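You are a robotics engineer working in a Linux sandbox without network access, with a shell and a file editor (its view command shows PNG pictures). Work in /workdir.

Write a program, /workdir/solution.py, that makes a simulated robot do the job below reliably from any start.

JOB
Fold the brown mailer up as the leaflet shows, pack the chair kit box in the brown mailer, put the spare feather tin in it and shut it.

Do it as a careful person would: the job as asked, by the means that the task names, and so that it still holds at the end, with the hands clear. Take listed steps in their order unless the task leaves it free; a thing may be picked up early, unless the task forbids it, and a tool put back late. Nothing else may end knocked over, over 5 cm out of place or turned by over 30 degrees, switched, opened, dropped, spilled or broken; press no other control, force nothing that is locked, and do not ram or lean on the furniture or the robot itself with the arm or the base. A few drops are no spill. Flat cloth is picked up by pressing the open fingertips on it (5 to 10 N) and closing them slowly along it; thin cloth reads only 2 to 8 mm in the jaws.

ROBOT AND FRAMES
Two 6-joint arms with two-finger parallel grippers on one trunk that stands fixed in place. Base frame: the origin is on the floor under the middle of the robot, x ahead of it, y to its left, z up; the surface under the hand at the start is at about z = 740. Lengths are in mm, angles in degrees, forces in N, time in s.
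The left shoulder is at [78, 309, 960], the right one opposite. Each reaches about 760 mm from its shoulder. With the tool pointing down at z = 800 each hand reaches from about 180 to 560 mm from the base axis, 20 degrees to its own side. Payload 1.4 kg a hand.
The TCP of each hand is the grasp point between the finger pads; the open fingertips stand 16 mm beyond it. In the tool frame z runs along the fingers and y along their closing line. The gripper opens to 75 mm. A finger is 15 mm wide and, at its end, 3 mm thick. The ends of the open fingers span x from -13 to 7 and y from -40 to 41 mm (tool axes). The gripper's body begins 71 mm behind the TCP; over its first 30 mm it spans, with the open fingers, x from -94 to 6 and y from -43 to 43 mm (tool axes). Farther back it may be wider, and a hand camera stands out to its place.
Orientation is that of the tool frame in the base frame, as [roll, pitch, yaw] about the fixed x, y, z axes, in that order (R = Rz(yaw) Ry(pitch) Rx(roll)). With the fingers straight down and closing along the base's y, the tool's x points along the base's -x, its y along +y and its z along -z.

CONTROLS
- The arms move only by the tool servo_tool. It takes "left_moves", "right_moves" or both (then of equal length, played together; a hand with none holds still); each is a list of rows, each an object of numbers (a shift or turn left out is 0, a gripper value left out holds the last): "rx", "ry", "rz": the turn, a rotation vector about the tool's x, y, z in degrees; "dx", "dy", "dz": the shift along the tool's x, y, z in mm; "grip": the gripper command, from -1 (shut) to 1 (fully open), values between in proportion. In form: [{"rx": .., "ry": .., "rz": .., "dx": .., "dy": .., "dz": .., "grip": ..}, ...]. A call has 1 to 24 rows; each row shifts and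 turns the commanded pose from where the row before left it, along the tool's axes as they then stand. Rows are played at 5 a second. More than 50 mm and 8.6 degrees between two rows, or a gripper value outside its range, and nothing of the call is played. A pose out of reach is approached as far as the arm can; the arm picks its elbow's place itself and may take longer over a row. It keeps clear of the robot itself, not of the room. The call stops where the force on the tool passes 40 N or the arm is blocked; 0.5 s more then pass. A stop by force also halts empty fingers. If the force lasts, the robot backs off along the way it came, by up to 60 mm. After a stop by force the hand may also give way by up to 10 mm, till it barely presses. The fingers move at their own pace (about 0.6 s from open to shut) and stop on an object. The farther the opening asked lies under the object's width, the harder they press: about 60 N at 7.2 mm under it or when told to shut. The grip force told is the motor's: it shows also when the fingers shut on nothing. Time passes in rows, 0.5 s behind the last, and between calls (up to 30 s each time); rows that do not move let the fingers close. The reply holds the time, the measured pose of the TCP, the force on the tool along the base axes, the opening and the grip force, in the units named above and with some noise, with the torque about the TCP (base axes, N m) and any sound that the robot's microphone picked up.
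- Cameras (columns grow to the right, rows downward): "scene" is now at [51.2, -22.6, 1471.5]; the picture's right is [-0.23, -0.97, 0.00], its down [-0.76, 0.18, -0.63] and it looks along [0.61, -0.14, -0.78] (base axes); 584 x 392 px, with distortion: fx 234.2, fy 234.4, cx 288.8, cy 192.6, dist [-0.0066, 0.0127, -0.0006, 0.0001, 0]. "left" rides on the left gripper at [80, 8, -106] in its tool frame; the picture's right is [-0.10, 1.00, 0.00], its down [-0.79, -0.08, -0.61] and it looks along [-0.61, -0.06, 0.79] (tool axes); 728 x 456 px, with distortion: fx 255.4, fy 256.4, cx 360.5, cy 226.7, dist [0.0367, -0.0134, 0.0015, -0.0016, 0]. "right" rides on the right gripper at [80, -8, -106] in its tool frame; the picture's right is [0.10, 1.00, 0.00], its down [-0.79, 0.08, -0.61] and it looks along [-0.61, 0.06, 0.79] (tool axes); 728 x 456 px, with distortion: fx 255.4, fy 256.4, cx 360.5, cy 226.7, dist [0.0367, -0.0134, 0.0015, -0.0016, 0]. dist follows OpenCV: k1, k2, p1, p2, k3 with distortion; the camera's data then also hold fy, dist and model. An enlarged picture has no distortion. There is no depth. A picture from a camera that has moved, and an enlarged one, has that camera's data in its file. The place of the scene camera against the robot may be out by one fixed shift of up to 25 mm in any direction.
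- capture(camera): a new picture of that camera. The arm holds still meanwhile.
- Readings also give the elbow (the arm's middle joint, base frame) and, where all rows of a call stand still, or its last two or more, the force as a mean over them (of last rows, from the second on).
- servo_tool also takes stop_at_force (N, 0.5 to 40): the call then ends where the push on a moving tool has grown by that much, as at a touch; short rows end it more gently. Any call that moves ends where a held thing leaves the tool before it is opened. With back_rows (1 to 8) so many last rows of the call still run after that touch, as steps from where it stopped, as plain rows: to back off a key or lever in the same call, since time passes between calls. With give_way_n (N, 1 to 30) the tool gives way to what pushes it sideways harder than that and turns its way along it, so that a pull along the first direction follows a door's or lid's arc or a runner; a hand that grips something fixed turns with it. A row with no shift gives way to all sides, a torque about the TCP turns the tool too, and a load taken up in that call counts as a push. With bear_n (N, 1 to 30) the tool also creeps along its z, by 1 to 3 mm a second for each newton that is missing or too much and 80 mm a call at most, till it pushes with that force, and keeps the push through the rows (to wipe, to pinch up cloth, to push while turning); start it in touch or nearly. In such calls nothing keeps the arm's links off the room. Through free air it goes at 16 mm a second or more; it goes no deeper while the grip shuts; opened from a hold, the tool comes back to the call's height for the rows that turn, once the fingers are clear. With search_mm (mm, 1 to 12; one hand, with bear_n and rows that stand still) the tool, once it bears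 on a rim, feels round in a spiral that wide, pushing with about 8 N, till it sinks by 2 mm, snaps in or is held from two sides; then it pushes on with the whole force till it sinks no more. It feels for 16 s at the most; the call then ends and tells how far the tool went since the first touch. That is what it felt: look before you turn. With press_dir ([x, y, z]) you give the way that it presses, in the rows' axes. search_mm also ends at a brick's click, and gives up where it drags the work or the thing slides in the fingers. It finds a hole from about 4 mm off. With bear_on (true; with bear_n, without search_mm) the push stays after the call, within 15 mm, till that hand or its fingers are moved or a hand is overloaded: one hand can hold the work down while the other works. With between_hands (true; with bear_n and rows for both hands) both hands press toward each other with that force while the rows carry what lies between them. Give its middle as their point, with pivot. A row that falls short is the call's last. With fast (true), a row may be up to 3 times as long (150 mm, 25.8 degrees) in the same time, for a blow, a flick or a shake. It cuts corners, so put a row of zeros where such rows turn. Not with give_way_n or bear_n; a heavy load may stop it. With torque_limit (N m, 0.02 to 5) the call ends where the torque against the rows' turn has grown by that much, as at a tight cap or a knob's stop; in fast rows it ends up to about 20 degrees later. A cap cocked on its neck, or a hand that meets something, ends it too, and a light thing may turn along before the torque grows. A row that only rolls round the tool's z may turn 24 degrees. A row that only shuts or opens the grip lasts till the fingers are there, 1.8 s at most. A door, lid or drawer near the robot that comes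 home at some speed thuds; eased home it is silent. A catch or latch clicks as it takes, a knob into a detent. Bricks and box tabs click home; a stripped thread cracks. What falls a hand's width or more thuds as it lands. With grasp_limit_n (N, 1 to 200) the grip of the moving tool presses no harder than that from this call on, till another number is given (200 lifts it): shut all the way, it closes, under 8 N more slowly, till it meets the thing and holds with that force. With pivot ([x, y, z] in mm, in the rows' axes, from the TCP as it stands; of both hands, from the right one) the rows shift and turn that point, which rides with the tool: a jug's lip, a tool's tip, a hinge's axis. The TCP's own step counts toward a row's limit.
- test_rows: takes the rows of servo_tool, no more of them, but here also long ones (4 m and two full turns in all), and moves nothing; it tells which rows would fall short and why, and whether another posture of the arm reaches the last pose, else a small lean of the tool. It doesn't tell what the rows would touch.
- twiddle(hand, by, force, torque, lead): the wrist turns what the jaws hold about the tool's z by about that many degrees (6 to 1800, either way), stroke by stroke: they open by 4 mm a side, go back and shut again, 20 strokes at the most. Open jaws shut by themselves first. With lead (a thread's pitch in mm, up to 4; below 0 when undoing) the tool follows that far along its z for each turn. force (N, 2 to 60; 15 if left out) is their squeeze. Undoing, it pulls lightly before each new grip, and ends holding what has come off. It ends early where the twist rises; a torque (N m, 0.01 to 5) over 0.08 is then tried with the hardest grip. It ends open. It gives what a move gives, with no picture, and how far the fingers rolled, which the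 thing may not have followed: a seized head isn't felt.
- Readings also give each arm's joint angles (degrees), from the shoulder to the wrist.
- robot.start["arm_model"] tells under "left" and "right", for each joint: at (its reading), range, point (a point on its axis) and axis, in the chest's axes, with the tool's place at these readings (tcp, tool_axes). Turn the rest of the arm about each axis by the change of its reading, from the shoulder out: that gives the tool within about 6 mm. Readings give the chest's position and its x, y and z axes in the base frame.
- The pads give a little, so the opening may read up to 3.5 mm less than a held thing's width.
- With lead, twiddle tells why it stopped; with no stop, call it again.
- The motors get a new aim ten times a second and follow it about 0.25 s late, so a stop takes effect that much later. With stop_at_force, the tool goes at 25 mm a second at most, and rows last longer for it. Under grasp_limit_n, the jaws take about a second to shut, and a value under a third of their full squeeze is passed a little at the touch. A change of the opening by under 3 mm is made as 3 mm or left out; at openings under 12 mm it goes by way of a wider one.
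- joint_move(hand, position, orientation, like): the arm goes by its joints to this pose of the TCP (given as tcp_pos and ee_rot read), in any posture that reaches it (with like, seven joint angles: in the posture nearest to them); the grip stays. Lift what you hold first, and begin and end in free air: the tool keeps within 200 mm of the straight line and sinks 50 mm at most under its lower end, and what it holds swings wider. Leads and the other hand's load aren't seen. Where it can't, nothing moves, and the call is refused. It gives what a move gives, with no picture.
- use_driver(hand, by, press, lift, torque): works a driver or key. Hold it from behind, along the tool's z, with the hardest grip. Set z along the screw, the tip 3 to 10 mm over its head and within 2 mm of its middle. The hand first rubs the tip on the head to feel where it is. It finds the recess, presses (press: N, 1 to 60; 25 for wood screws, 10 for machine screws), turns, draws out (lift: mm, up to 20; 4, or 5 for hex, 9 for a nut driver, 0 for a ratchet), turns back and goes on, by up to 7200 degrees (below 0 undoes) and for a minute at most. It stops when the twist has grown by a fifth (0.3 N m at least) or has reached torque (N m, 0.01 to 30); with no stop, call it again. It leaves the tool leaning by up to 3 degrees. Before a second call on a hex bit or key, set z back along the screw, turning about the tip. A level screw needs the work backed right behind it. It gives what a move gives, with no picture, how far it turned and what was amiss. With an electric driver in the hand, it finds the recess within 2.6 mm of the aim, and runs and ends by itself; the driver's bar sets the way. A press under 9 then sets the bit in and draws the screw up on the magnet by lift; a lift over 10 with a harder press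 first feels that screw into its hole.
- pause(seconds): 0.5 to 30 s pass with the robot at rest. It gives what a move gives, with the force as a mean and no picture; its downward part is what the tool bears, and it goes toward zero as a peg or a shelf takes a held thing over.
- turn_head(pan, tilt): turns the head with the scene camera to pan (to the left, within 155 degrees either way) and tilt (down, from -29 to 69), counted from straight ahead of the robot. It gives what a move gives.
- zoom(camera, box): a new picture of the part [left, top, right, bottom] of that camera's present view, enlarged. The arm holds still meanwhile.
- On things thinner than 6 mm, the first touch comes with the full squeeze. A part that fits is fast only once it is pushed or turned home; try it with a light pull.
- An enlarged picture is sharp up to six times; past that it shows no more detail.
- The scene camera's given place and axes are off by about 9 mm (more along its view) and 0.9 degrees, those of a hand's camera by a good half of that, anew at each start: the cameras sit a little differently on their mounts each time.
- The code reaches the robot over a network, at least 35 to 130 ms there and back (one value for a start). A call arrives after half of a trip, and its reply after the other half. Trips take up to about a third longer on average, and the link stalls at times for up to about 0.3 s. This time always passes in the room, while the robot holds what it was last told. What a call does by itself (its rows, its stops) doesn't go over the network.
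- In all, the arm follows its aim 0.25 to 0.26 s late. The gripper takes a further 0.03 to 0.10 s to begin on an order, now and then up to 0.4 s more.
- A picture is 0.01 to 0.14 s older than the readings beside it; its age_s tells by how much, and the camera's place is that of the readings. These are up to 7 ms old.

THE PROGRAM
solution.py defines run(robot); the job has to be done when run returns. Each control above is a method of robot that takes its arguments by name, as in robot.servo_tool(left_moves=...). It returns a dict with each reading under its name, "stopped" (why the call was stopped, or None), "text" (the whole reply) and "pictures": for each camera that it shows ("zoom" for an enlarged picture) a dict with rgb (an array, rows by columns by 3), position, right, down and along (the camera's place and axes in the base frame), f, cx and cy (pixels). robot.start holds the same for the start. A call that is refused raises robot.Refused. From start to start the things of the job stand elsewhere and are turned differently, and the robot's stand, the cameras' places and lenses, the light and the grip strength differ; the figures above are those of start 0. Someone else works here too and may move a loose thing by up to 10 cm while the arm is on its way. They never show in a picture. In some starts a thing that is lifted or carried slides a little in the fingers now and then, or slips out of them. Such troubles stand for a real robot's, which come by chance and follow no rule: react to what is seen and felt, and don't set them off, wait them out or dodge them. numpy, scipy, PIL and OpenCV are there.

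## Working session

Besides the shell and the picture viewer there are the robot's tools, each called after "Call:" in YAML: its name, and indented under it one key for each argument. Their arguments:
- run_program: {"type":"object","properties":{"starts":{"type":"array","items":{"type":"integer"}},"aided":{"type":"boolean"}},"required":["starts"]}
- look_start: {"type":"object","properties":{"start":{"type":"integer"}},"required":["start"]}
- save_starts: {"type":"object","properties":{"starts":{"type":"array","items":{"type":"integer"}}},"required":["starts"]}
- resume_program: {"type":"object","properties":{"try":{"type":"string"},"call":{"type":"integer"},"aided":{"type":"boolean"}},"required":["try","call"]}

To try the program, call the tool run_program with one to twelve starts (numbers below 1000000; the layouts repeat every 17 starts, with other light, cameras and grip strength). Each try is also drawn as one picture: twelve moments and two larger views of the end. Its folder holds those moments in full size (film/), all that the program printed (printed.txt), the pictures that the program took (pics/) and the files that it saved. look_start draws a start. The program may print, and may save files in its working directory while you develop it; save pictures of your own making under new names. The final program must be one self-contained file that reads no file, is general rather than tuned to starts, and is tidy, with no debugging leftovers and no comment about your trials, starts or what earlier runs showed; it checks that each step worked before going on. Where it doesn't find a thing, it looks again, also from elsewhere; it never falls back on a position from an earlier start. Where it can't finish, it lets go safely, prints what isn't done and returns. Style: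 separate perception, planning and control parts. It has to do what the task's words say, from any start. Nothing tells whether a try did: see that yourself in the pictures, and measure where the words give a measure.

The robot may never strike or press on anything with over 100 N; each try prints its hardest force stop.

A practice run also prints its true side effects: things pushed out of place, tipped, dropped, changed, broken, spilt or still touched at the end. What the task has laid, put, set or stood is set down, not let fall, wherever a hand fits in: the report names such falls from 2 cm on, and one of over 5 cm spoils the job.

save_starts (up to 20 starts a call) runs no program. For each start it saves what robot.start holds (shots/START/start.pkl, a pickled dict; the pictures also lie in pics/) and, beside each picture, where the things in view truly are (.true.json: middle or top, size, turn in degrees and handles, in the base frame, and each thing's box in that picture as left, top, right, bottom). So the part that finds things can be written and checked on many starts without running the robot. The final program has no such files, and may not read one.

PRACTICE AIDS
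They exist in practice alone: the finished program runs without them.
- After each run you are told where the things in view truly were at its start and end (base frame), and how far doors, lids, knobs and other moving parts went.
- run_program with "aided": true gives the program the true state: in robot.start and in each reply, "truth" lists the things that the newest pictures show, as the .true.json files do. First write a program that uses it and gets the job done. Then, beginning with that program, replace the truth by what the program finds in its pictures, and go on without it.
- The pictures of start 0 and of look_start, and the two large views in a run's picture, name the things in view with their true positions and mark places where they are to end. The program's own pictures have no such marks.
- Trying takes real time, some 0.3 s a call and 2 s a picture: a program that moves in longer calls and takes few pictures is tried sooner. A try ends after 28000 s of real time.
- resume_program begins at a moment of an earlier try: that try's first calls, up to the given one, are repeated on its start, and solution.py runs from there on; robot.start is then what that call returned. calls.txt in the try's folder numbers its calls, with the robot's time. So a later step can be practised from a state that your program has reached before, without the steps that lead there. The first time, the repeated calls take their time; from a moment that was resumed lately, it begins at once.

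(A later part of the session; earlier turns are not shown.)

```bash
cd /workdir; cat solution.py | tail -120; cat work/load.py; cat work/lay.py
```

```text
        out.append(a+np.outer(i[m]/n,b-a)+np.outer(j[m]/n,c-a))
    P=np.vstack(out);return np.vstack([V,P[np.unique(np.round(P/step),axis=0,return_index=True)[1]]])
def box(x,y,z): return [(a,b,c) for a in x for b in y for c in z]
SEC=[(16,-5,2.5),(-11,-26,7),(-32,-46,15),(-43,-66,19),(-49,-93,22),(-65,-93,25)]
FING=np.vstack([surf([(x,y,z) for z,x0,t in (a,b) for x in (x0,6) for y in (0,t)],st) for a,b,st in zip(SEC,SEC[1:],(4,6,9,11,11))])
BODY=surf(box((-94,6),(-43,43),(-65,-101)),11)
CAM={h:np.vstack([np.linspace([0,0,-121],[70,8*SIDE[h],-121],7),[[86,8*SIDE[h],-121]]]) for h in SIDE}
def shape(h,q,w):
    """points (base frame), radii, labels"""
    p,R,P,A=fk(h,q,True);a5=A[4]*SIDE[h]
    L=np.vstack([FING+[0,w/2,0],FING*[1,-1,1]-[0,w/2,0],BODY,CAM[h]])
    S=np.vstack([np.linspace(P[4]+35*a5,P[4]+80*a5,4),np.linspace(P[3]-18*A[3],P[3]+18*A[3],3),np.linspace(P[4]-10*R[:,2],P[4]+60*R[:,2],4),np.linspace(P[2],P[3],10)])
    return np.vstack([L@R.T+p,S]),np.r_[np.zeros(len(L)-8),[9]*7,21,[35]*4,[39]*3,[36]*4,[38]*10]
LAB={h:np.array(['f+']*len(FING)+['f-']*len(FING)+['body']*len(BODY)+['cam']*len(CAM[h])+['j5']*4+['j4']*3+['j6']*4+['fore']*10) for h in SIDE}
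def bodygap(W,r):
    W,r=W[:-10],np.maximum(r[:-10]-6,0);q=np.c_[W[:,0]-162,np.abs(W[:,1])-431,np.abs(W[:,2]-824)-32]
    d=np.linalg.norm(np.maximum(q,0),axis=1)+np.minimum(q.max(1),0)
    c=np.hypot(np.hypot(W[:,0]-35,np.abs(W[:,1])-300),np.maximum(np.abs(W[:,2]-921)-71,0))-80
    return (np.minimum(d,c)-r).min()-4
def place(h,M,tip,R,w=0,pt=TIP):
    Rb=M[1]@R;q=ik(h,M[0]+M[1]@np.array(tip,float)-Rb@pt,Rb)
    if q is None or np.isnan(q).any(): return None
    W,r=shape(h,q,w);return q,W,(W-M[0])@M[1],r
def other(h,M,tip,R,w=0,pt=TIP):
    q,W,P,r=place(h,M,tip,R,w,pt);return cKDTree(P[r==0]),P[r>0],r[r>0]
def othergap(O,P,r): return min((O[0].query(P[::2],distance_upper_bound=90)[0]-r[::2]).min(),(np.linalg.norm(P[::2,None]-O[1],axis=2)-r[::2,None]-O[2]).min())
def show(h,M,tip,R,ang,w=0,pt=TIP,O=None,lim=6):
    s=place(h,M,tip,R,w,pt)
    if s is None: return 'unreachable'
    q,W,P,r=s;o=['r%.0f b%.0f'%(min((q-LIM[:,0]).min(),(LIM[:,1]-q).min()),bodygap(W,r))];G=gaps(stack(frames(ang)),P)-r
    for n,g in zip(NAMES+['table'],list(G)+[P[:,2]-r]):
        for l in ('f+','f-','body','cam','j5','j4','j6','fore'):
            k=np.where(LAB[h]==l)[0];i=k[g[k].argmin()]
            if g[i]<lim:o.append('%s/%s %.0f'%(n,l,g[i])+('@%.0f'%(-(P[i]-tip)@R[:,2]) if l[1] in '+-' else ''))
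    if O is not None:o.append('other %.0f'%othergap(O,P,r))
    return ' '.join(o)
def score(h,M,tip,R,S,touch,w=0,pt=TIP,O=None,cap=12):
    s=place(h,M,tip,R,w,pt)
    if s is None: return -60
    q,W,P,r=s;m=min((q-LIM[:,0]).min(),(LIM[:,1]-q).min(),(q[2]-LIM[2,0]) and 150-q[2]+8)
    if m<0: return -30+m/5
    b=bodygap(W,r)
    if b<-10: return -20+b/5
    G=np.vstack([gaps(S,P)-r,P[:,2]-r]);far=np.linalg.norm(P-tip,axis=1)
    t=[m*1.5,b]
    for n,g in zip(NAMES+['table'],G):
        if n in touch: k=far>12;t.append((g[k]/np.minimum(far[k],60)*60).min())
        else: t.append(g.min())
    if O is not None:t.append(othergap(O,P,r)-10)
    t=np.minimum(t,cap);return t.min()+.05*(t-cap).sum()
def unturn(R):
    z=R[:,2];tl=np.degrees(np.arccos(-z[2]));az=np.degrees(np.arctan2(z[1],z[0]));Q=tool(az,tl).T@R
    return int(round(az)),int(round(tl)),int(round(np.degrees(np.arctan2(Q[1,0],Q[0,0]))))
def optimise(fs,n=500,pen=.04,seed=0,maxtilt=85):
    rng=np.random.default_rng(seed);C=[]
    while len(C)<n*6 and len(C)<20000:
        C.append(tool(rng.uniform(-180,180),np.degrees(np.arccos(rng.uniform(cosd(maxtilt),1))),rng.uniform(-180,180)))
    C=np.array(C)
    for it in range(3):
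        Sc=np.array([[f(R) for R in C] for f in fs]);keep=np.unique(np.argsort(-Sc,1)[:,:250]);C,Sc=C[keep],Sc[:,keep]
        D=np.degrees(np.arccos(np.clip((np.einsum('aij,bij->ab',C,C)-1)/2,-1,1)));D=pen*D+(D/25)**2*.5
        V=Sc[0];bk=[]
        for s in Sc[1:]: T=V[:,None]-D;bk.append(T.argmax(0));V=T.max(0)+s
        i=[V.argmax()]
        for b in bk[::-1]:i.append(b[i[-1]])
        best=C[i[::-1]];sc=Sc[np.arange(len(fs)),i[::-1]]
        C=np.array(list(best)+[Rot.from_rotvec(np.radians(rng.normal(size=3)*(10,4,0)[it])).as_matrix()@best[rng.integers(len(best))] for k in range(n)])
    return best,sc
def angs(B):
    o={}
    for t in B.truth:
        n=''.join(w[0] for w in t['name'].replace('brown mailer','').split())
        if 'now' in t:o[{'llw':'lwg','rlw':'rwg'}.get(n,n)]=t['now']
    return o
def tq(h,q):
    x=CAL[h];g=grav(h,q);return q+x[0]+x[1]*g+x[2]*np.tanh(g/.05)
def travel(B,h,p,R,w=0,need=14,ang=None):
    B.known=dict(getattr(B,'known',{}),**angs(B));S=stack(frames(ang or B.known));o='left' if h=='right' else 'right';t=B.tip(o)
    O=other(o,B.M,t[0],t[1],B.r[o+'_width'],B.pt[o])
    qa=ik(h,*B.cmd[h]);C=B.tocmd(h,(np.array(p,float),R));qb=ik(h,*C);rng=np.random.default_rng(0);wm=max(w,B.r[h+'_width'])
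    x=CAL[h][4];Rb=Rot.from_rotvec(np.radians(x[3:])).as_matrix();c=np.array([333,-86,743.])
    def f(q):
        b=bodygap(*shape(h,q,wm));W,r=shape(h,tq(h,q),wm);P=((W-c)@Rb.T+c+x[:3]-B.M[0])@B.M[1]
        return min((gaps(S,P)-r).min(),(P[:,2]-r).min(),othergap(O,P,r)-15,b+need-4)
    da,db=f(qa),f(qb)
    def ok(a,b):
        n=int(np.abs(a-b).max()/3)+2
        for k in rng.permutation(n-1)+1:
            q=a+(b-a)*k/n
            if f(q)<min(need,da-2+np.abs(q-qa).max()*.3,db-2+np.abs(q-qb).max()*.3):return False
        return True
    via=[]
    if not ok(qa,qb):
        A,Bq=[],[]
        for i in range(900):
            v=np.clip(qa+(qb-qa)*rng.random()+rng.normal(size=6)*(5+i/16),LIM[:,0]+3,LIM[:,1]-3)
            if f(v)<need: continue
            a,b=ok(qa,v),ok(v,qb)
            if a and b: via=[v];break
            if a: A.append(v);via=next(([v,u] for u in Bq[-6:] if ok(v,u)),[])
            if b: Bq.append(v);via=next(([u,v] for u in A[-6:] if ok(u,v)),[])
            if via: break
        else: B.save();raise SystemExit('no path %.0f %.0f'%(da,db))
    for q in via+[qb]:B.gojoint(h,*fk(h,q),grip=gval(w))
def tipoff(R,m): return 2.5*abs(R[:,1]@m)+5.5*abs(R[:,0]@m)
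def pushpt(ang,n,p,R,face=-1):
    """tip against the outer (face=-1) or inner (+1) face of panel n at blank point p"""
    F=frames(ang);m=-face*F[n][1][:,2];return on(F,n,(p[0],p[1],1.5))-m*(1.5+tipoff(R,m)),m
def run(robot):
    B=Bot(robot);P={}
    for h in SIDE:
        p,R=B.cmd[h];q=p-[60,300*SIDE[h],0];r=np.hypot(*q[:2]);p1=np.r_[[60,300*SIDE[h]]+q[:2]*min(1,270/r),max(p[2],990)]
        a=ik(h,p1,R);b=ik(h,np.array([215,520*SIDE[h],1000.]),rot(Z,55*SIDE[h])@DOWN)
        P[h]=interp(B.cmd[h],(p1,R),n=5)+[fk(h,a+(b-a)*k/19) for k in range(1,20)]
    B.play(P)
    robot.turn_head(pan=0,tilt=60)
    sc=B.shot('scene')
    for c,w in (([450,-200,740],400),([480,220,800],400)):
        k=w*sc['f']/800;c=project(sc,np.array(c,float))[0];B.shot('scene',[c[0]-k,c[1]-k*.67,c[0]+k,c[1]+k*.67])
    B.save()
import sys,pickle,glob,time,warnings,json
warnings.simplefilter('ignore')
for f in sorted(glob.glob('/workdir/src/[a-e]_*.py')): exec(compile(open(f).read(),f,'exec'))
np.set_printoptions(precision=1,suppress=True,linewidth=190)
def saveims(ims,cols=3,name='/workdir/work/m1.png'):
    h=max(i.shape[0] for i in ims);w=max(i.shape[1] for i in ims)
    ims=[np.pad(np.clip(np.nan_to_num(i),0,255).astype(np.uint8),((0,h-i.shape[0]),(0,w-i.shape[1]),(0,0))) for i in ims];ims+=[ims[0]*0]*(-len(ims)%cols)
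    cv2.imwrite(name,np.vstack([np.hstack(ims[i:i+cols]) for i in range(0,len(ims),cols)])[...,::-1])
def pname(n):
    w=n.replace('brown mailer','').split();s={'left':1,'right':-1}.get(w[0]);r=' '.join(w[1:] if s else w)
    r={'front wall':'front','back wall':'back','tuck flap':'tuck','outer wall':'outer','wall top':'top','inner wall':'inner','lid wing':'wing'}.get(r,r)
    return (r,s) if s else r
def tangles(truth): return {pname(t['name']):t['now'] for t in truth if 'now' in t}
def short(n): return n if isinstance(n,str) else 'rl'[n[1]>0]+''.join(w[0] for w in n[0].split())
def overlay(ev,spot,angles):
    im=ev.view.rgb*(.6+.4*ev.clear[...,None]);s=ev.rim(spot,angles);px=ev.view.project(apply(on_table(spot),s[0][0]))
    for p,w,r,b in zip(px,s[3][0],s[4][0],s[5][0]):
        if w>0 and r and ev.view.shows(p): im[int(round(p[1])),int(round(p[0]))]=(0,255,255) if b else (255,0,0)
    return im
LAY=pickle.load(open('/workdir/work/lay.pkl','rb'))
LAY[13]['leaflet']=vec(530,305,0);LAY[14]['leaflet']=vec(465,343,0);LAY[16]['leaflet']=vec(520,190,0)
CAL0={h:Calibration(h,Calibration.USUAL*0) for h in SIDE}
def planner(i):
    L=LAY[i];room=Room(L['table'],L['leaflet']);room.goods={n:L[n] for n in GOODS};return Planner({h:Calibration(h) for h in SIDE},room)
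def mesh(*axes): return np.stack(np.meshgrid(*axes,indexing='ij'),-1).reshape(-1,len(axes)).astype(float)
def detail(P,hand,key,spot,shape=None):
    place,c=on_table(spot),P.calibrations[hand];q,aim=joint_aim(c,key,place);pts,r=arm_shape(hand,c.posture(q),key.width)
    m=np.minimum(q-JOINT_RANGE[:,0],JOINT_RANGE[:,1]-q);g=P.room.fixed_gap(pts)-r;k=g.argmin();zz=(pts[:,2]-r-740)[r>0]
    return 'j%d %.0f/%.0f trunk %.0f room %.0f%s(%d) low %.0f(%d)'%(m.argmin()+1,m.min(),joint_margin(aim),trunk_gap(hand,aim,key.width),g[k],pts[k].round(),k-len(r),zz.min(),zz.argmin())
def explain(P,st,spot,lim=8):
    spot=np.array(spot,float)
    for sh in st.shapes: print(' card %.0f'%P.card_margin(sh,spot[None])[0])
    for h,ks in st.keys.items():
        for i,k in enumerate(ks):
            m=P.key_margin(h,k,spot[None])[0]
            if m<lim: print(' ',h,i,k.p.round(),'%.0f'%m,detail(P,h,k,spot))
```

```bash
cd /workdir; cat work/cal.py
```

```text
def grav(h,q):
    p,R,P,A=fk(h,q,True)
    ms=[(1.47,(P[1]+P[2])/2,1),(.98,(P[2]+P[3])/2,2),(.47,(P[3]+P[4])/2,3),(.4,P[4],4),(.7,p+R@[-40,0,-85],5)]
    return np.array([sum(m*9.81*np.cross(c-P[j],-Z)@A[j]/1000 for m,c,k in ms if k>=j) for j in range(6)])
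CAL={'left':np.array([[-0.44,0.08,0.13,0.88,0.24,1.28],[0,0.06,0.05,0.44,0.53,0.04],[0,0.03,0.05,0.03,0.05,0.38],[1.35,2.44,-5.2,-0.35,-0.46,-0.54],[4.65,-2.18,3.49,0.12,-1.31,-0.72]]),
'right':np.array([[-1.24,-0.24,0,3.34,-0.76,0.29],[0,0.05,0.08,0.32,0.04,-0.01],[0,-0.09,0,0.07,0.12,-0.07],[0.46,-1.21,2.81,-0.07,-0.07,0.14],[13.21,2.22,-1.46,-0.3,-0.68,1.16]])}
def true_of(h,T):
    x=CAL[h];q=ik(h,*T)
    if q is None: raise RuntimeError('reach %s %s'%(h,T[0]))
    g=grav(h,q);p,R=fk(h,q+x[0]+x[1]*g+x[2]*np.tanh(g/.05))
    Rb=Rot.from_rotvec(np.radians(x[4,3:])).as_matrix();c=np.array([333,-86,743.])
    return Rb@(p-c)+c+x[4,:3],Rb@R
def cmd_of(h,T):
    C=T
    for i in range(3):
        A=true_of(h,C);C=(C[0]+T[0]-A[0],T[1]@A[1].T@C[1])
    return C
KJ=np.array([85,70,75,18,19,20.])
TIP=np.array([.5,0,16])
class Bot2(Bot):
    def __init__(s,robot,M):
        super().__init__(robot); s.M=M; s.pt={h:TIP for h in SIDE}
    def restore(s,name):
        import glob
        tr=pickle.load(open(glob.glob('/workdir/runs/%s*/trace.pkl'%name)[0],'rb'))
        s.cmd=dict([c for c,r in tr if r['time_s']<=s.robot.start.get('time_s',s.r['time_s'])+.01][-1])
    def tip(s,h,cmd=False):
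        p,R=true_of(h,s.cmd[h] if cmd else pose(s.r,h)); return s.M[1].T@(p+R@s.pt[h]-s.M[0]),s.M[1].T@R
    def tocmd(s,h,T):
        R=s.M[1]@T[1]; return cmd_of(h,(s.M[0]+s.M[1]@T[0]-R@s.pt[h],R))
    def path(s,h,pts,step=30,turn=7):
        a=s.tip(h,True);out=[]
        for b in pts:
            b=(np.array(b[0],float),b[1]) if len(b)==2 else (np.array(b,float),a[1])
            out+=interp(a,b,step,turn);a=b
        out=[s.tocmd(h,T) for T in out]
        m=min(margin(h,*T) for T in out)
        if m<0: print('LIMIT',h,m)
        return out
    def loaded(s,h,T,F):
        C=s.tocmd(h,T);q=ik(h,*C);p,R,P,A=fk(h,q,True);t=p+R@s.pt[h];F=s.M[1]@F
        tau=np.array([A[j]@np.cross(t-P[j],F)/1000 for j in range(6)])
        return fk(h,q+np.degrees(tau/KJ))
    def fpath(s,h,pts,R,step=3):
        out=[];a=s.cmd[h]
        for p,F in pts:
            b=s.loaded(h,(np.array(p,float),R),np.array(F,float));out+=interp(a,b,step,4);a=b
        return out
    def fmv(s,h,pts,R,step=3,grip=None,**kw): return s.play({h:s.fpath(h,pts,R,step)},{h:grip},**kw)
    def mv(s,h,pts,step=30,grip=None,turn=7,**kw):
        return s.play({h:s.path(h,pts,step,turn)},{h:grip},**kw)
    def mv2(s,L,R,step=30,grip={},**kw):
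        return s.play({'left':s.path('left',L,step),'right':s.path('right',R,step)},grip,**kw)
    def jm(s,h,p,R,grip=None): return s.gojoint(h,*s.tocmd(h,(np.array(p,float),R)),grip=grip)
    def rep(s,h,tag=''):
        print(tag,h[0],'tip',s.tip(h)[0],'cmd',s.tip(h,True)[0],'F',s.M[1].T@s.r[h+'_force'],'w',s.r[h+'_width'],[l for l in s.r['text'].split('\n') if 'sound' in l or 'hear' in l])
    def look(s,tag='',w=66,c=(20,0,30)):
        if not hasattr(s,'sc'): s.sc=s.shot('scene')
        c=project(s.sc,s.M[0]+s.M[1]@c)[0]
        s.shot('scene',[c[0]-1.5*w,c[1]-w,c[0]+1.5*w,c[1]+w],tag); s.ang(tag)
    def ang(s,tag=''):
        if s.truth:
            o=[]
            for t in s.truth:
                n=t['name'].replace('brown mailer','').split()
                if 'now' in t:
                    if abs(t['now'])>.4:o.append(''.join(w[0] for w in n)+('g' if n[-1]=='wing' else '')+'=%.0f'%t['now'])
                elif not n: o.append('M%s %s t%s'%(t['centre'],t['yaw'],t['tilt']))
            print(tag,' '.join(o))
def tool(az,tilt,roll=0):
    """fingers point down, leaning by tilt so that they point towards azimuth az; roll 0: camera under/behind"""
    return rot(Z,az)@rot(Y,-tilt)@DOWN@rot(Z,roll)
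M5=(np.array([333,-86,740.]),rot(Z,-14.2))
def truthM(B,tag='M',cam='left'):
    B.shot(cam);t=[t for t in B.truth if t['name']=='brown mailer'][0]
    B.M=(np.array(t['centre'][:2]+[740.]),rot(Z,t['yaw']+90));B.ang(tag)
def edge_catch(B,h,p,d,R,N=6,gap=5,grip=-1):
    p=np.array(p,float);d=unit(d)
    B.mv(h,[(p-gap*d+12*Z,R)],grip=grip);B.mv(h,[p-gap*d-4*Z],step=4)
    zt=B.tip(h)[0][2];o=[]
    def st():
        t=B.tip(h)[0];o.append('%.1f/%.1f'%((t-p)@d,t[2]-zt));return t
    st()
    B.mv(h,[p+(zt-2.5)*Z,p+14*d+(zt-2)*Z],step=4);t=st();t[2]=zt
    B.fmv(h,[(t,N*d-3*Z)],R,step=4);t=st()
    print('zt %.1f'%zt,*o);return t
def sync(B,h):
    B.cmd[h]=pose(B.r,h)
def wait(B,h,n=2,grip=None,**kw): return B.play({h:[B.cmd[h]]*n},{h:grip},**kw)
def fposes(B,h,pts,step=8,turn=5):
    out=[];a=B.cmd[h]
    for p,R,F in pts:
        b=B.loaded(h,(np.array(p,float),R),np.array(F,float));out+=interp(a,b,step,turn);a=b
    return out
def stiff(B,h,p,R):
    C=B.tocmd(h,(np.array(p,float),R));q=ik(h,*C);p,R,P,A=fk(h,q,True);t=p+R@B.pt[h]
    J=B.M[1].T@np.array([np.cross(A[j],t-P[j]) for j in range(6)]).T
    return np.linalg.inv(J@np.diag(1/KJ/1000)@J.T)
def depth(B,h,p,R,W): return min(32,W/stiff(B,h,p,R)[2,2])
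def pinch_roll(B,h,E,d,R0,angles,w,W=20,F=10,clear=4,opening=75,dip=1.5,look=True,under=12):
    E=np.array(E,float);d=unit(d);ax=np.cross(Z,d);sg=np.sign(R0[:,1]@d)
    B.pt[h]=np.array([.5,sg*(opening/2+1),16])
    A=E+d*(opening+1-clear)+3*Z;R=rot(ax,-dip)@R0
    B.jm(h,A+30*Z,R,grip=opening/37.5-1);B.mv(h,[A+8*Z])
    B.mv(h,[A-depth(B,h,A,R,W)*Z],step=6)
    wait(B,h,5,(w-under)/37.5-1,grasp_limit_n=F);w=B.r[h+'_width']
    B.pt[h]=np.array([.5,sg*(w/2+1),16]);A=A-d*(opening-w)/2;B.rep(h,'shut')
    for a in angles:
        R=rot(ax,a)@R0
        B.mv(h,[(A-depth(B,h,A,R,W)*Z,R)],step=8,turn=4)
        if look: B.shot(h);B.ang('%d w%.1f g%.1f %s R%.1f'%(a,B.r[h+'_width'],B.r[h+'_gripper_force'],B.tip(h)[0],rvec(B.tip(h)[1]@R0.T)@ax))
        if B.r['stopped']: break
    wait(B,h,2,1);B.mv(h,[A+10*Z,(A+90*Z,R0)]);B.shot(h);B.ang('rel')
    return A
def hold(B,h,p,R,W=18,grip=-1):
    B.pt[h]=TIP;p=np.array(p,float)
    B.jm(h,p+50*Z,R,grip=grip);B.mv(h,[p+8*Z]);B.mv(h,[p-depth(B,h,p,R,W)*Z],step=7,grasp_limit_n=200)
def unhold(B,h,up=60):
    t,R=B.tip(h);B.mv(h,[t+5*Z],step=10);B.mv(h,[t+up*Z])
def sweep(B,h,c,out,R,angles,r=65,lap=14,F=5,tag=''):
    """c: point on hinge, out: direction of the flat flap; the tip carries the flap round"""
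    c=np.array(c,float);out=unit(out);pts=[]
    for a in angles:
        e=out*np.cos(np.radians(a))+Z*np.sin(np.radians(a));n=-out*np.sin(np.radians(a))+Z*np.cos(np.radians(a))
        p=c+r*e-lap*Z-1.5*n if a<=95 else c+(r-lap)*e-2*n
        f=n if a>72 else unit(-out+.33*Z)
        pts.append((p,R,F*f))
    B.play({h:fposes(B,h,pts,10)})
def crack(B,h,E,d,R0,passes,L=65,W=26,F=10,clear=4,dip=1.5,ff=0,turn=3):
    E=np.array(E,float);d=unit(d);ax=np.cross(Z,d);sg=np.sign(R0[:,1]@d);opening=min(75,L+clear+1);g=opening/37.5-1
    def pivot(w): B.pt[h]=np.array([.5,sg*(w/2+1),16]);return E+d*(w+1-(clear if w==opening else 0))+3*Z
    def press(A,R):
        K=stiff(B,h,A,R);o=-depth(B,h,A,R,W)*Z
        if ff:
            f=K@o;f-=d*(f@d-np.clip(f@d,-ff,ff));o=np.linalg.solve(K,f);o*=min(1,36/np.linalg.norm(o))
        return (A+o,R)
    A=pivot(opening);R=rot(ax,-dip)@R0
    B.jm(h,A+30*Z,R,grip=g);B.mv(h,[A+8*Z])
    for a in passes:
        A=pivot(opening);B.mv(h,[press(A,R)],step=7)
        wait(B,h,4,(L-4.5)/37.5-1,grasp_limit_n=28);w0=B.r[h+'_width']
        wait(B,h,2,-1,grasp_limit_n=F);w=B.r[h+'_width'];A=pivot(w)
        B.mv(h,[press(A,rot(ax,b)@R0) for b in np.linspace(0,a,int(a/8)+1)[1:]],step=8,turn=turn)
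        B.shot(h);B.ang('%d w%.1f>%.1f>%.1f g%.1f'%(a,w0,w,B.r[h+'_width'],B.r[h+'_gripper_force']))
        wait(B,h,2,g);B.mv(h,[(pivot(opening)+5*Z,R)],step=12)
    B.mv(h,[(A+70*Z,R0)],grasp_limit_n=200);B.shot(h);B.ang('rel')
def bear(B,h,p,R,W=20,F=(0,0,0),grip=-1,n=15):
    B.pt[h]=TIP;p=np.array(p,float)
    B.jm(h,p+50*Z,R,grip=grip);B.mv(h,[p+8*Z]);B.mv(h,[p-6*Z],step=7,grasp_limit_n=200)
    d=unit(np.linalg.solve(stiff(B,h,p,R),np.array(F,float)-W*Z))
    wait(B,h,n,bear_n=W,bear_on=True,press_dir=(R.T@d).tolist());print('d',d*10)
def hold(B,h,p,R,W=18,F=(0,0,0),grip=-1):
    B.pt[h]=TIP;p=np.array(p,float)
    B.jm(h,p+50*Z,R,grip=grip);B.mv(h,[p+8*Z])
    o=np.linalg.solve(stiff(B,h,p,R),np.array(F,float)-W*Z)*[.85,.85,1];o*=min(1,80/np.linalg.norm(o))
    B.mv(h,[p-4*Z,p+o],step=9,grasp_limit_n=200);B.held=p
def unhold(B,h,up=60):
    t=B.tip(h)[0];B.mv(h,[t-3*Z,t+5*Z],step=12);B.mv(h,[t+up*Z])
def sind(a): return np.sin(np.radians(a))
def cosd(a): return np.cos(np.radians(a))
def gval(w): return float(np.clip(w/37.5-1,-1,1))
def playg(B,h,path,grips,**kw):
    pre=interp(B.cmd[h],path[0])[:-1];path=pre+list(path);grips=[grips[0]]*len(pre)+list(grips)
    for i in range(0,len(path),24):
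        R=rows(B.cmd[h],path[i:i+24]);B.cmd[h]=path[i:i+24][-1]
        for r,g in zip(R,grips[i:]): r['grip']=g
        B.r=B.robot.servo_tool(**{h+'_moves':R},**kw);B.trace.append((dict(B.cmd),{k:v for k,v in B.r.items() if k not in('pictures','truth')}))
        for l in B.r['text'].split('\n'):
            if l.split(':')[0] not in STD and 'allow a turn' not in l and not l.startswith('truth'): print('  >>',l[:200])
        if B.r['stopped'] or 'out of reach' in B.r['text']: B.save();raise SystemExit('STOP')
def fold_over(B,h,C,d,R0,a,w0,keys,L=65,W=20,F=10,look=True,under=12):
    """C on crease, d inward; keys: (lean, wall angle)"""
    C=np.array(C,float);d=unit(d);ax=np.cross(Z,d);sg=np.sign(R0[:,1]@d);A=C+a*d+3*Z
    def width(lam,phi):
        return a*cosd(lam)+L*cosd(phi-lam)+1.5 if phi-lam<=90 else a*sind(phi)/sind(phi-lam)
    def at(lam,w,f,up=0):
        B.pt[h]=np.array([.5,sg*(w/2+1),16]);return B.loaded(h,(A+up*Z,rot(ax,lam)@R0),-f*Z)
    B.play({h:interp(B.cmd[h],at(0,w0,0,80))},{h:gval(w0)})
    B.play({h:interp(B.cmd[h],at(0,w0,0,6))+[at(0,w0,0,0),at(0,w0,0,-5),at(0,w0,1,-6)]+interp(at(0,w0,1,-6),at(0,w0,W),8)});B.rep(h,'press')
    lam,w=0,w0
    for group in keys:
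        path=[];gr=[]
        for l2,phi in group:
            w2=width(l2,phi);n=max(2,int(np.ceil(max(abs(l2-lam)/4.5,abs(w2-w)/4))))
            for k in range(1,n+1):
                wk=w+(w2-w)*k/n;path.append(at(lam+(l2-lam)*k/n,wk,W));gr.append(gval(wk-under))
            lam,w=l2,w2
        playg(B,h,path,gr,grasp_limit_n=F)
        if look: B.shot(h);B.ang('%s w%.1f/%.1f g%.1f %s'%(group[-1],w,B.r[h+'_width'],B.r[h+'_gripper_force'],B.tip(h)[0]))
    n=5;path=[at(lam,w+(75-w)*k/n,W*(1-k/n*.7)) for k in range(1,n+1)];gr=[gval(w+(75-w)*k/n) for k in range(1,n+1)]
    path+=[at(lam,75,0,3),at(lam,75,0,25),at(lam,75,0,55)];path+=interp(path[-1],at(0,75,0,80))
    playg(B,h,path,gr+[1]*40);B.shot(h);B.ang('rel')
    return [t['now'] for t in B.truth if t['name']=='brown mailer front wall'][0]
def updM(B):
    t=[t for t in B.truth if t['name']=='brown mailer'][0]
    B.M=(np.array(t['centre'][:2]+[740.]),rot(Z,t['yaw']+90))

def ang(B,n): return [t['now'] for t in B.truth if t['name']=='brown mailer '+n][0]
def lidpt(a,r,v,off=6):
    return np.array([51.5,v,1.5])+r*np.array([cosd(a),0,sind(a)])-off*np.array([-sind(a),0,cosd(a)])
def lidn(a): return np.array([-sind(a),0,cosd(a)])
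def rod(a,r,v,s,az,tl,F,off=0):
    R=tool(az,tl,90);n=lidn(a);t=(2.5+s*.25)*abs(R[:,1]@n)+6*abs(R[:,0]@n)
    return lidpt(a,r,v,1.5+t+off)+s*R[:,2],R,F*n
ROD=[(14,190,-87,45,64,68,1),(30,190,-87,45,66,74,1.4),(50,190,-87,45,68,76,1.4),(65,190,-87,45,68,74,1.4),(80,188,-87,45,70,70,1.4),(95,185,-87,45,72,64,1.4),(108,180,-85,35,80,56,1.5),(120,165,-65,5,88,50,1.7),(132,135,-58,0,88,46,2),(144,110,-55,0,88,42,2.5),(156,90,-55,0,88,38,3)]
def earpt(end,side,wall,th,r,s,off=5):
    """end: -1 front, 1 back; side: 1 left"""
    e=np.array([end*cosd(wall),0,sind(wall)]);n=np.array([-end*sind(wall),0,cosd(wall)]);o=side*Y
    d=o*cosd(th)+n*sind(th);m=n*cosd(th)-o*sind(th)
    return np.array([51.5*end,100*side,1.5])+s*e+r*d-off*m,m
BEAR=[(-22,36,28,88,55),(10,36,28,88,55),(35,36,26,85,55),(60,36,24,78,55),(85,36,22,68,52),(110,36,20,58,50),(135,36,20,52,48),(158,36,20,48,46)]
FEAR=[(-30,36,28,75,50),(0,36,28,75,50),(30,36,26,75,50),(60,36,24,80,50),(85,36,22,85,50),(110,36,20,92,48),(135,36,20,98,46),(160,36,20,102,44)]
def earpath(end,side,wall,T,F=2):
    o=[]
    for th,r,s,az,tl in T:
        p,m=earpt(end,side,wall,th,r,s);o.append((p,tool(-side*az,tl,-side*90),F*m*(th>0)))
    return o
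FEAR=[(-22,28,70,41,180),(10,28,66,42,178),(40,26,68,41,178),(70,24,74,40,180),(100,22,82,39,185),(125,20,85,38,185),(152,20,87,37,185)]
BEAR=[(-22,28,92,52,100),(10,28,92,52,100),(40,26,90,52,100),(70,24,84,52,100),(100,22,73,56,95),(125,20,62,60,88),(152,20,57,62,85)]
def earpath(n,A,T,F=2):
    o=[];end=1 if n[1]=='b' else -1;side=1 if n[0]=='l' else -1
    for th,s,az,tl,ro in T:
        R=tool(-side*az,tl,-side*ro);p,m=pushpt(dict(A,**{n:th}),n,(end*(51.5+s),side*136),R);o.append((p,R,F*m*(th>0)))
    return o
def siderot(s,lam,tl): return rot(X,-s*lam)@tool(0,tl)
def raise_side(B,h,s,u=-5,tl=20):
    B.pt[h]=TIP;R=siderot(s,58,tl);ui=-26
    travel(B,h,[ui,s*256,22],R);B.mv(h,[[ui,s*252,7.0]],step=8);B.rep(h,'down')
    B.mv(h,[[ui,s*224,7.5]],step=8);B.rep(h,'in');B.look('in')
    pts=[]
    for phi,r,lam,uu in((10,120,60,ui),(25,118,64,ui),(45,110,70,-15),(60,95,70,u),(75,75,70,u),(88,64,70,u)):
        n=np.array([0,-s*sind(phi),cosd(phi)]);pts.append((np.array([uu,s*(103.3+r*cosd(phi)),1.5+r*sind(phi)])-4*n,siderot(s,lam,tl),n*135/r))
    for g in(pts[:3],pts[3:]):B.play({h:fposes(B,h,g,12)});B.rep(h);B.look('raise')
def roll_side(B,h,s,groups,u=-5,tl=20,F=15):
    n='l' if s>0 else 'r';last=getattr(B,'lastw',0)
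    for keys in groups:
        path=[];gr=[];a=B.cmd[h]
        for beta,lam,ao,ai,ow,under in keys:
            Fr=frames({n+'ow':ow,n+'wt':min(beta,90),n+'iw':max(0,beta-90)})
            po=on(Fr,n+'ow',(u,s*(168.4-ao),0));pi=on(Fr,n+'iw',(u,s*(175.2+ai),0));d=pi-po
            R=siderot(s,lam,tl);w=abs(d@R[:,1]);tip=po+R[:,1]*(d@R[:,1])/2
            b=B.tocmd(h,(tip,R));k=max(2,len(interp(a,b,8,5)),int(abs(w-under-last)/5));path+=interp(a,b,n=k);gr+=[gval(last+(w-under-last)*(i+1)/k) for i in range(k)];a=b;last=w-under
        playg(B,h,path,gr,grasp_limit_n=F);B.rep(h,'w%.0f'%w);B.look(str(beta));B.lastw=last
def sidekey(s,ow,beta,a,lam,w,F,u,tl=17):
    n='l' if s>0 else 'r';wt=min(90,max(0,(beta-15)*.62));Fr=frames({n+'ow':ow,n+'wt':wt,n+'iw':beta-wt});R=siderot(s,lam,tl)
    m=Fr[n+'iw'][1][:,2];pi=on(Fr,n+'iw',(u,s*(175.2+a),0));inw=-s*R[:,1]
    if w is None: k=Fr[n+'ow'][1][:,2];w=(pi-on(Fr,n+'ow',(u,s*120,0)))@k/(inw@k)
    return pi-inw*w/2-m*2.5*max(0,inw@m),R,w,F*m
SIDEK=[[(2,18,49,58,0,1.5,-22,12),(15,27,49,62,0,1.5,-16,10),(35,33,49,64,0,1.5,-10,10),(58,38,49,60,0,1.5,-5,12)],
 [(76,42,49,48,30,2,-5,15),(85,55,49,38,66,2,-5,17)],[(86,75,49,33,70,2,-5),(86,95,48,28,None,2,-5)],[(86,120,46,20,None,1,-5),(87,145,44,12,None,0,-5)],[(88,165,43,5,None,0,-5),(90,180,42,0,None,0,-5)]]
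def roll_side(B,h,s,groups,F=15):
    last=0;B.pt[h]=TIP
    for keys in groups:
        path=[];gr=[];a=B.cmd[h]
        for k in keys:
            tip,R,w,f=sidekey(s,*k);w-=0 if k[4] is not None else (k[1]-95)/85*14-2
            b=B.loaded(h,(tip,R),f);n=max(2,len(interp(a,b,9,5)),int(abs(w-last)/4));path+=interp(a,b,n=n);gr+=[gval(last+(w-last)*(i+1)/n) for i in range(n)];a=b;last=w
        playg(B,h,path,gr,grasp_limit_n=F);B.rep(h,'w%.0f'%w);B.look(str(k[:2]));B.save()
def clamp_front(B,h,v,R,u0=-59,z=32):
    B.pt[h]=TIP;travel(B,h,[u0,v,85],R,50);B.mv(h,[[u0,v,z],[-54,v,z]],step=14);wait(B,h,5,-1,grasp_limit_n=40);B.rep(h,'clamp')
def sidekey(s,ow,beta,a,lam,w,F,u,tl=17):
    n='l' if s>0 else 'r';wt=min(90,max(beta/2,beta-8));Fr=frames({n+'ow':ow,n+'wt':wt,n+'iw':beta-wt});R=siderot(s,lam,tl)
    m=Fr[n+'iw'][1][:,2];pi=on(Fr,n+'iw',(u,s*(175.2+a),0));inw=-s*R[:,1]
    if w is None: k=Fr[n+'ow'][1][:,2];w=(pi-on(Fr,n+'ow',(u,s*120,0)))@k/(inw@k)
    return pi-inw*w/2-m*2.5*max(0,inw@m),R,w,F*m
SIDEK=[[(6,4,46,58,0,1.5,-8,12),(22,8,46,62,0,1.5,-8,10),(45,10,46,66,0,1.5,-8,10),(66,12,46,66,0,1.5,-5,12)],
 [(82,20,46,58,20,2,-5,15),(86,40,46,44,56,2,-5)],[(86,65,46,35,70,2,-5),(86,95,45,28,None,2,-5)],[(86,120,44,20,None,1,-5),(87,145,43,12,None,0,-5)],[(88,165,42,5,None,0,-5),(90,180,42,0,None,0,-5)]]
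SIDEK=[[(6,4,46,58,0,1.5,-8,12),(22,8,46,62,0,1.5,-8,10),(45,10,42,66,0,1.5,-8,10),(66,10,32,66,0,1.5,-5,12)],
 [(88,12,22,64,10,3,-5,15),(90,40,20,54,30,4,-5)],[(90,70,19,44,44,4,-5),(90,100,19,34,46,4,-5)],[(89,122,26,22,None,2,-5),(89,145,36,10,None,0,-5)],[(89,165,42,0,None,0,-5),(90,180,44,-4,None,0,-5)]]
BEAR=[(-22,18,120,32,114),(10,18,112,36,108),(40,18,94,48,93),(70,18,87,56,90),(100,18,82,62,90),(125,18,67,64,92),(150,18,57,66,89)]
def earpath(n,A,T,F=(0,4.5,4,3,2.5,2,2)):
    o=[];end=1 if n[1]=='b' else -1;side=1 if n[0]=='l' else -1
    for (th,s,az,tl,ro),f in zip(T,F):
        R=tool(-side*az,tl,-side*ro);p,m=pushpt(dict(A,**{n:th}),n,(end*(51.5+s),side*135),R);o.append((p,R,f*m))
    return o
SIDEK=[[(6,4,46,58,0,1.5,-8,12),(22,8,46,62,0,1.5,-8,10),(45,10,42,66,0,1.5,-8,10),(66,10,32,66,0,1.5,-10,15),
 (88,12,22,64,10,3,-12,22),(90,40,20,54,30,4,-14,28)],[(90,70,19,44,44,4,-15,30),(90,100,19,34,46,4,-15,30)],[(89,122,26,22,None,2,-15,31)],[(89,145,34,10,None,0,-14,32)],[(89,165,38,0,None,0,-12,33)],[(90,180,38,-4,None,0,-12,33)]]
LFEAR=[(-22,34,16,26,-80),(10,34,49,34,-59),(40,34,72,44,-51),(70,34,89,55,-47),(100,34,101,61,-45),(125,36,108,64,-45),(148,38,115,65,-41)]
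def soft(B,h,path,grips,**kw):
    """play, going on after harmless stops"""
    i=0;pre=interp(B.cmd[h],path[0])[:-1];path=pre+list(path);grips=[grips[0]]*len(pre)+list(grips)
    while i<len(path):
        P=path[i:i+24];R=rows(B.cmd[h],P);B.cmd[h]=P[-1]
        for r,g in zip(R,grips[i:]):
            if g is not None: r['grip']=g
        B.r=B.robot.servo_tool(**{h+'_moves':R},**kw);st=B.r['stopped']
        for l in B.r['text'].split('\n'):
            if l.split(':')[0] not in STD and 'allow a turn' not in l and not l.startswith('truth'): print('  >>',l[:200])
        if st or 'out of reach' in B.r['text']:
            B.cmd={k:pose(B.r,k) if st or k==h else B.cmd[k] for k in SIDE}
        B.trace.append((dict(B.cmd),{k:v for k,v in B.r.items() if k not in('pictures','truth')}))
        if st and 'left the tool' in B.r['text']:
            import re;i+=int(re.search(r'stopped in row (\d+)',B.r['text']).group(1))
            if i<len(path):
                pre=interp(B.cmd[h],path[i],9,5)[:-1];path[i:i]=pre;grips[i:i]=[grips[i]]*len(pre)
        elif st: B.save();raise SystemExit('STOP')
        else: i+=24
playg=soft
def fold_ear(B,h,n,T,hold=6):
    B.known=dict(getattr(B,'known',{}),**angs(B));A=dict(B.known);T=[(A.get(n,0)-22,)+T[0][1:]]+T[1:];P=earpath(n,A,T);B.pt[h]=TIP
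    q,R,F=P[0]
    travel(B,h,q-30*R[:,2],R);B.mv(h,[q]);B.save()
    B.play({h:fposes(B,h,P[1:],10)});B.rep(h);B.robot.pause(seconds=hold);B.look('ear')
    P=earpath(n,A,T,[0]*9)
    B.play({h:fposes(B,h,P[-2:2:-1],15)});t,R=B.tip(h,True);B.mv(h,[t-70*R[:,2]]);B.look('back');B.save()
SIDEK=[[(6,4,46,58,0,1.5,-8,12),(22,8,46,62,0,1.5,-8,10),(45,10,42,66,0,1.5,-8,10),(66,10,32,66,0,1.5,-10,15),
 (88,12,22,64,10,3,-12,22),(90,40,20,54,30,4,-14,28)],[(90,70,19,44,44,4,-15,30),(90,100,19,34,46,4,-15,30)],[(89,122,26,22,None,2,-15,31),(89,145,34,10,None,0,-14,32)]]
def lock_side(B,h,s):
    R=siderot(s,2,36)
    path=B.path(h,[([-6,s*90,30],siderot(s,5,34)),([2,s*88,14],R)],4)
    soft(B,h,path,[gval(w) for w in np.linspace(26,37,len(path))],grasp_limit_n=60);B.rep(h);B.look('low')
    W=np.linspace(34,9,9);soft(B,h,[B.tocmd(h,(np.array([2,s*(105-w/2),15.]),siderot(s,0,36))) for w in W],[gval(w) for w in W]);B.rep(h);B.look('in')
    c=np.array([0,s*104.8,66.6]);p=np.array([3,s*100,15.]);R=siderot(s,0,36);wait(B,h,2,-1,grasp_limit_n=22)
    lams=np.linspace(2,22,11);W=9.4+52*sind(lams)
    soft(B,h,[B.tocmd(h,(c+rot(X,s*l)@(p-[0,s*(w-9.4)/2,0]-c),rot(X,s*l)@R)) for l,w in zip(lams,W)],[gval(w-8) for w in W]);B.rep(h);B.look('rolled');B.save()
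    B.mv(h,[(p+[-6,-s*2,15],R)],grip=gval(40),turn=4);B.look('open');B.save()
LBEAR=[(-22,24,110,53,104),(10,24,110,53,104),(40,24,98,55,102),(70,24,87,59,99),(100,24,81,62,96),(125,26,73,63,99),(148,28,64,63,103)]
BOX=dict(fw=90,bw=90,lfe=90,lbe=90,rfe=90,rbe=90,low=90,row=90,lwt=82,rwt=82,liw=98,riw=98)
def tuckpose(l,t,v=50,psi=40,sd=26):
    F=frames(dict(BOX,l=l,tf=t));R=F['tf'][1];e,n=R[:,0],R[:,2]
    z=-Y*sind(psi)-e*cosd(psi);x=np.cross(n,z);x*=np.sign(x@Y)
    return on(F,'tf',(216.3+sd,v,1.5)),frame(z,x)
WKEYS=[(-25,0,0),(10,8,4),(45,8,3.5),(80,2,3),(110,-4,3),(140,-11,3),(170,-16,3)]
WING={'left':[(-88,80,-49),(-88,80,-49),(-88,80,-48),(-85,80,-47),(-82,78,-45),(-78,78,-43),(-72,78,-40)],
 'right':[(83,62,130),(90,55,145),(89,48,150),(87,46,149),(81,45,145),(79,45,144),(74,45,140)]}
def fold_wing(B,h,hold=4):
    s=SIDE[h];n=h[0]+'wg';B.known=dict(B.known,**angs(B));A=dict(B.known);B.pt[h]=TIP
    def pt(k,f=1):
        th,dl,F=WKEYS[k];R=tool(*WING[h][k]);th+=A.get(n,0)*(k==0)
        p,m=pushpt(dict(A,l=A['l']+dl,**{n:th}),n,(116.5+56,s*(92.3+42)),R);return p,R,f*F*m
    q,R,F=pt(0);travel(B,h,q-40*R[:,2],R);B.mv(h,[q]);B.look('at');B.save()
    for ks in((1,2),(3,4),(5,6)):B.play({h:fposes(B,h,[pt(k) for k in ks],10)});B.rep(h);B.look('w')
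    B.robot.pause(seconds=hold)
    B.play({h:fposes(B,h,[pt(k,0) for k in(5,4,3)],15)});t,R=B.tip(h,True);B.mv(h,[t-60*R[:,2]]);B.look('back');B.save()
WKEYS=[(-34,46,0,0),(5,44,14,3),(45,44,15,3.5),(80,44,5,3),(110,43,-3,3),(140,42,-10,3),(170,42,-15,3)]
def fold_wing(B,h,hold=4):
    s=SIDE[h];n=h[0]+'wg';B.known=dict(B.known,**angs(B));A=dict(B.known);B.pt[h]=TIP;R=tool(-s*50,66)
    def pt(k,f=1):
        th,d,dl,F=WKEYS[k];th+=A.get(n,0)*(k==0)
        p,m=pushpt(dict(A,l=A['l']+dl,**{n:th}),n,(116.5+54,s*(92.3+d)),R);return p,R,f*F*m
    q,R,F=pt(0);travel(B,h,q+s*38*Y,R);B.mv(h,[q]);B.look('at');B.save()
    for ks in((1,),(2,),(3,4),(5,6)):B.play({h:fposes(B,h,[pt(k) for k in ks],10)});B.rep(h);B.look('w')
    B.robot.pause(seconds=hold)
    B.play({h:fposes(B,h,[pt(k,0) for k in(5,4,3)],15)});t,R=B.tip(h,True);B.mv(h,[t-60*R[:,2]+s*20*Y]);B.look('back');B.save()
def grab_wall(B,h):
    s=SIDE[h];R=siderot(s,0,20);p=np.array([-6,s*100,32.]);B.pt[h]=TIP;travel(B,h,p-65*R[:,2],R,40);B.mv(h,[p],step=14);wait(B,h,4,-1,grasp_limit_n=40)
    B.play({h:fposes(B,h,[(p-2*Z,R,-6*Z)],4)});B.rep(h)
def drop_wall(B,h):
    s=SIDE[h];R=B.tip(h)[1];p=np.array([-6,s*100,32.]);B.mv(h,[p],step=8);wait(B,h,3,gval(40));B.mv(h,[p-70*R[:,2]])
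def pack(B,h,name,goal,w,F,tl=15):
    t=[t for t in B.truth if t['name']==name][0];c=B.M[1].T@(np.array(t['centre'])-B.M[0]);B.pt[h]=TIP
    a=t['yaw']-np.degrees(np.arctan2(B.M[1][1,0],B.M[1][0,0]));p=np.array([c[0],c[1],6.])
    az=max([a,a+180] if 'kit' in name else range(-180,180,15),key=lambda a:min(pickscore(h,B.M,p+z*Z,tool(a,tl)) for z in(0,35,70,130)));R=tool(az,tl)
    travel(B,h,p+70*Z,R,75);B.mv(h,[p],step=14);wait(B,h,6,-1,grasp_limit_n=F);B.rep(h,'got');B.mv(h,[p+30*Z],step=10);B.rep(h,'up')
    B.mv(h,[p+130*Z]);R=tool(-90,tl);g=np.array([goal[0],goal[1],9.]);B.jm(h,[0,240,140],R);B.mv(h,[[g[0]-10,g[1],125],g+85*Z]);B.look('over');B.mv(h,[g+15*Z],step=15);B.mv(h,[g-2*Z],step=5);B.rep(h,'down')
    wait(B,h,4,gval(w+9));B.mv(h,[g+100*Z],step=20);B.look('put');B.save()
def carry(B,h,xy,yaw,lift=10):
    t,R=B.tip(h);B.mv(h,[(t+lift*Z,R)],step=6);M0=B.M;M1=(np.array([xy[0],xy[1],740.]),rot(Z,yaw));path=[]
    for M in interp(M0,M1,15,4):B.M=M;path.append(B.tocmd(h,(t+lift*Z,R)))
    B.play({h:path});B.mv(h,[(t,R)],step=5)
def park(B,h,w=0):
    B.pt[h]=TIP;travel(B,h,B.M[1].T@(np.array([330,SIDE[h]*330,950.])-B.M[0]),B.M[1].T@DOWN,w)
def forkpose(l,t,a,s,v,flip,lean=0):
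    F=frames(dict(BOX,l=l,tf=t));A=on(F,'l',(216.3-a,v,0));Bp=on(F,'tf',(216.3+s,v,0));y=unit(A-Bp);z=np.cross(Y,y)
    z=z*cosd(lean)+Y*sind(lean);y=y*flip
    return (A+Bp)/2,np.c_[np.cross(y,z),y,z],np.linalg.norm(A-Bp)
def pickscore(h,M,p,R):
    s=place(h,M,p,R,75)
    return -99 if s is None else min((s[0]-LIM[:,0]).min(),(LIM[:,1]-s[0]).min(),bodygap(s[1],s[3]))
WKEYS=[(-34,45,0,0),(10,43,9,3),(52,42,10,3.3),(84,43,4,3),(110,43,-3,3),(140,42,-10,3),(170,42,-15,3)]
def grab_front(B,h,v=50):
    s=SIDE[h];R=tool(-s*90,26);p=np.array([-51.5,v,34.]);B.pt[h]=TIP;travel(B,h,p+60*Z,R,30);B.mv(h,[p],step=14);wait(B,h,4,-1,grasp_limit_n=40)
    B.play({h:fposes(B,h,[(p-2*Z,R,-6*Z)],4)});B.rep(h)
def drop_front(B,h,v=50):
    R=B.tip(h)[1];p=np.array([-51.5,v,34.]);B.mv(h,[p],step=8);wait(B,h,3,gval(26));B.mv(h,[p+70*Z])
def forkat(l,t,which,d,lam,w,lean=-34,off=0):
    F=frames(dict(BOX,bw=89,l=l,tf=t));y=np.array([cosd(lam),0,sind(lam)]);z=np.cross(Y,y)*cosd(lean)+Y*sind(lean);R=np.c_[np.cross(y,z),y,z]
    p=on(F,'tf',(216.3+d,0,-off-1.5))+y*w/2 if which=='B' else on(F,'l',(216.3-d,0,-off-1.5))-y*w/2
    return p,R,w
def shut(B,h):
    B.pt[h]=TIP;A=B.known=dict(B.known,**angs(B));l0,t0=A['l'],A['tf']
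    def both(l,t,a=26,s=35):
        p,R,w=forkpose(l,t,a,s,0,1,-34);return p-1.5*R[:,2],R,w-1
    G=[[forkat(l0,t0,'B',35,-8,52,off=4),forkat(l0+8,92,'B',35,-8,50),forkat(0,104,'B',35,-8,44)],[both(15,106,20),both(30,108,24)],[both(45,112),both(56,115)],[both(62,115),both(67,114)],
       [forkat(70,110,'A',26,26,56),forkat(76,100,'A',26,22,75)],[forkat(84,100,'A',26,15,75),forkat(92,100,'A',26,10,75)]]
    p,R,w=G[0][0];travel(B,h,p+35*Z,R,w);last=w
    for gi,keys in enumerate(G):
        path=[];gr=[];a=B.cmd[h]
        for p,R,w in keys:
            b=B.loaded(h,(p,R),-Z*(2,3,3.5,3.5,5,7)[gi]);n=max(2,len(interp(a,b,7,4)),int(abs(w-last)/5));path+=interp(a,b,n=n);gr+=[gval(last+(w-last)*(i+1)/n) for i in range(n)];a=b;last=w
        soft(B,h,path,gr,grasp_limit_n=15);B.rep(h);B.look('g%d'%gi);B.save()
    B.play({h:fposes(B,h,[(p,R,-14*Z)],5)});B.robot.pause(seconds=4);B.rep(h);B.look('press');B.save()
    B.mv(h,[p+5*Z,p+70*Z],step=10);B.look('off');B.save()
```

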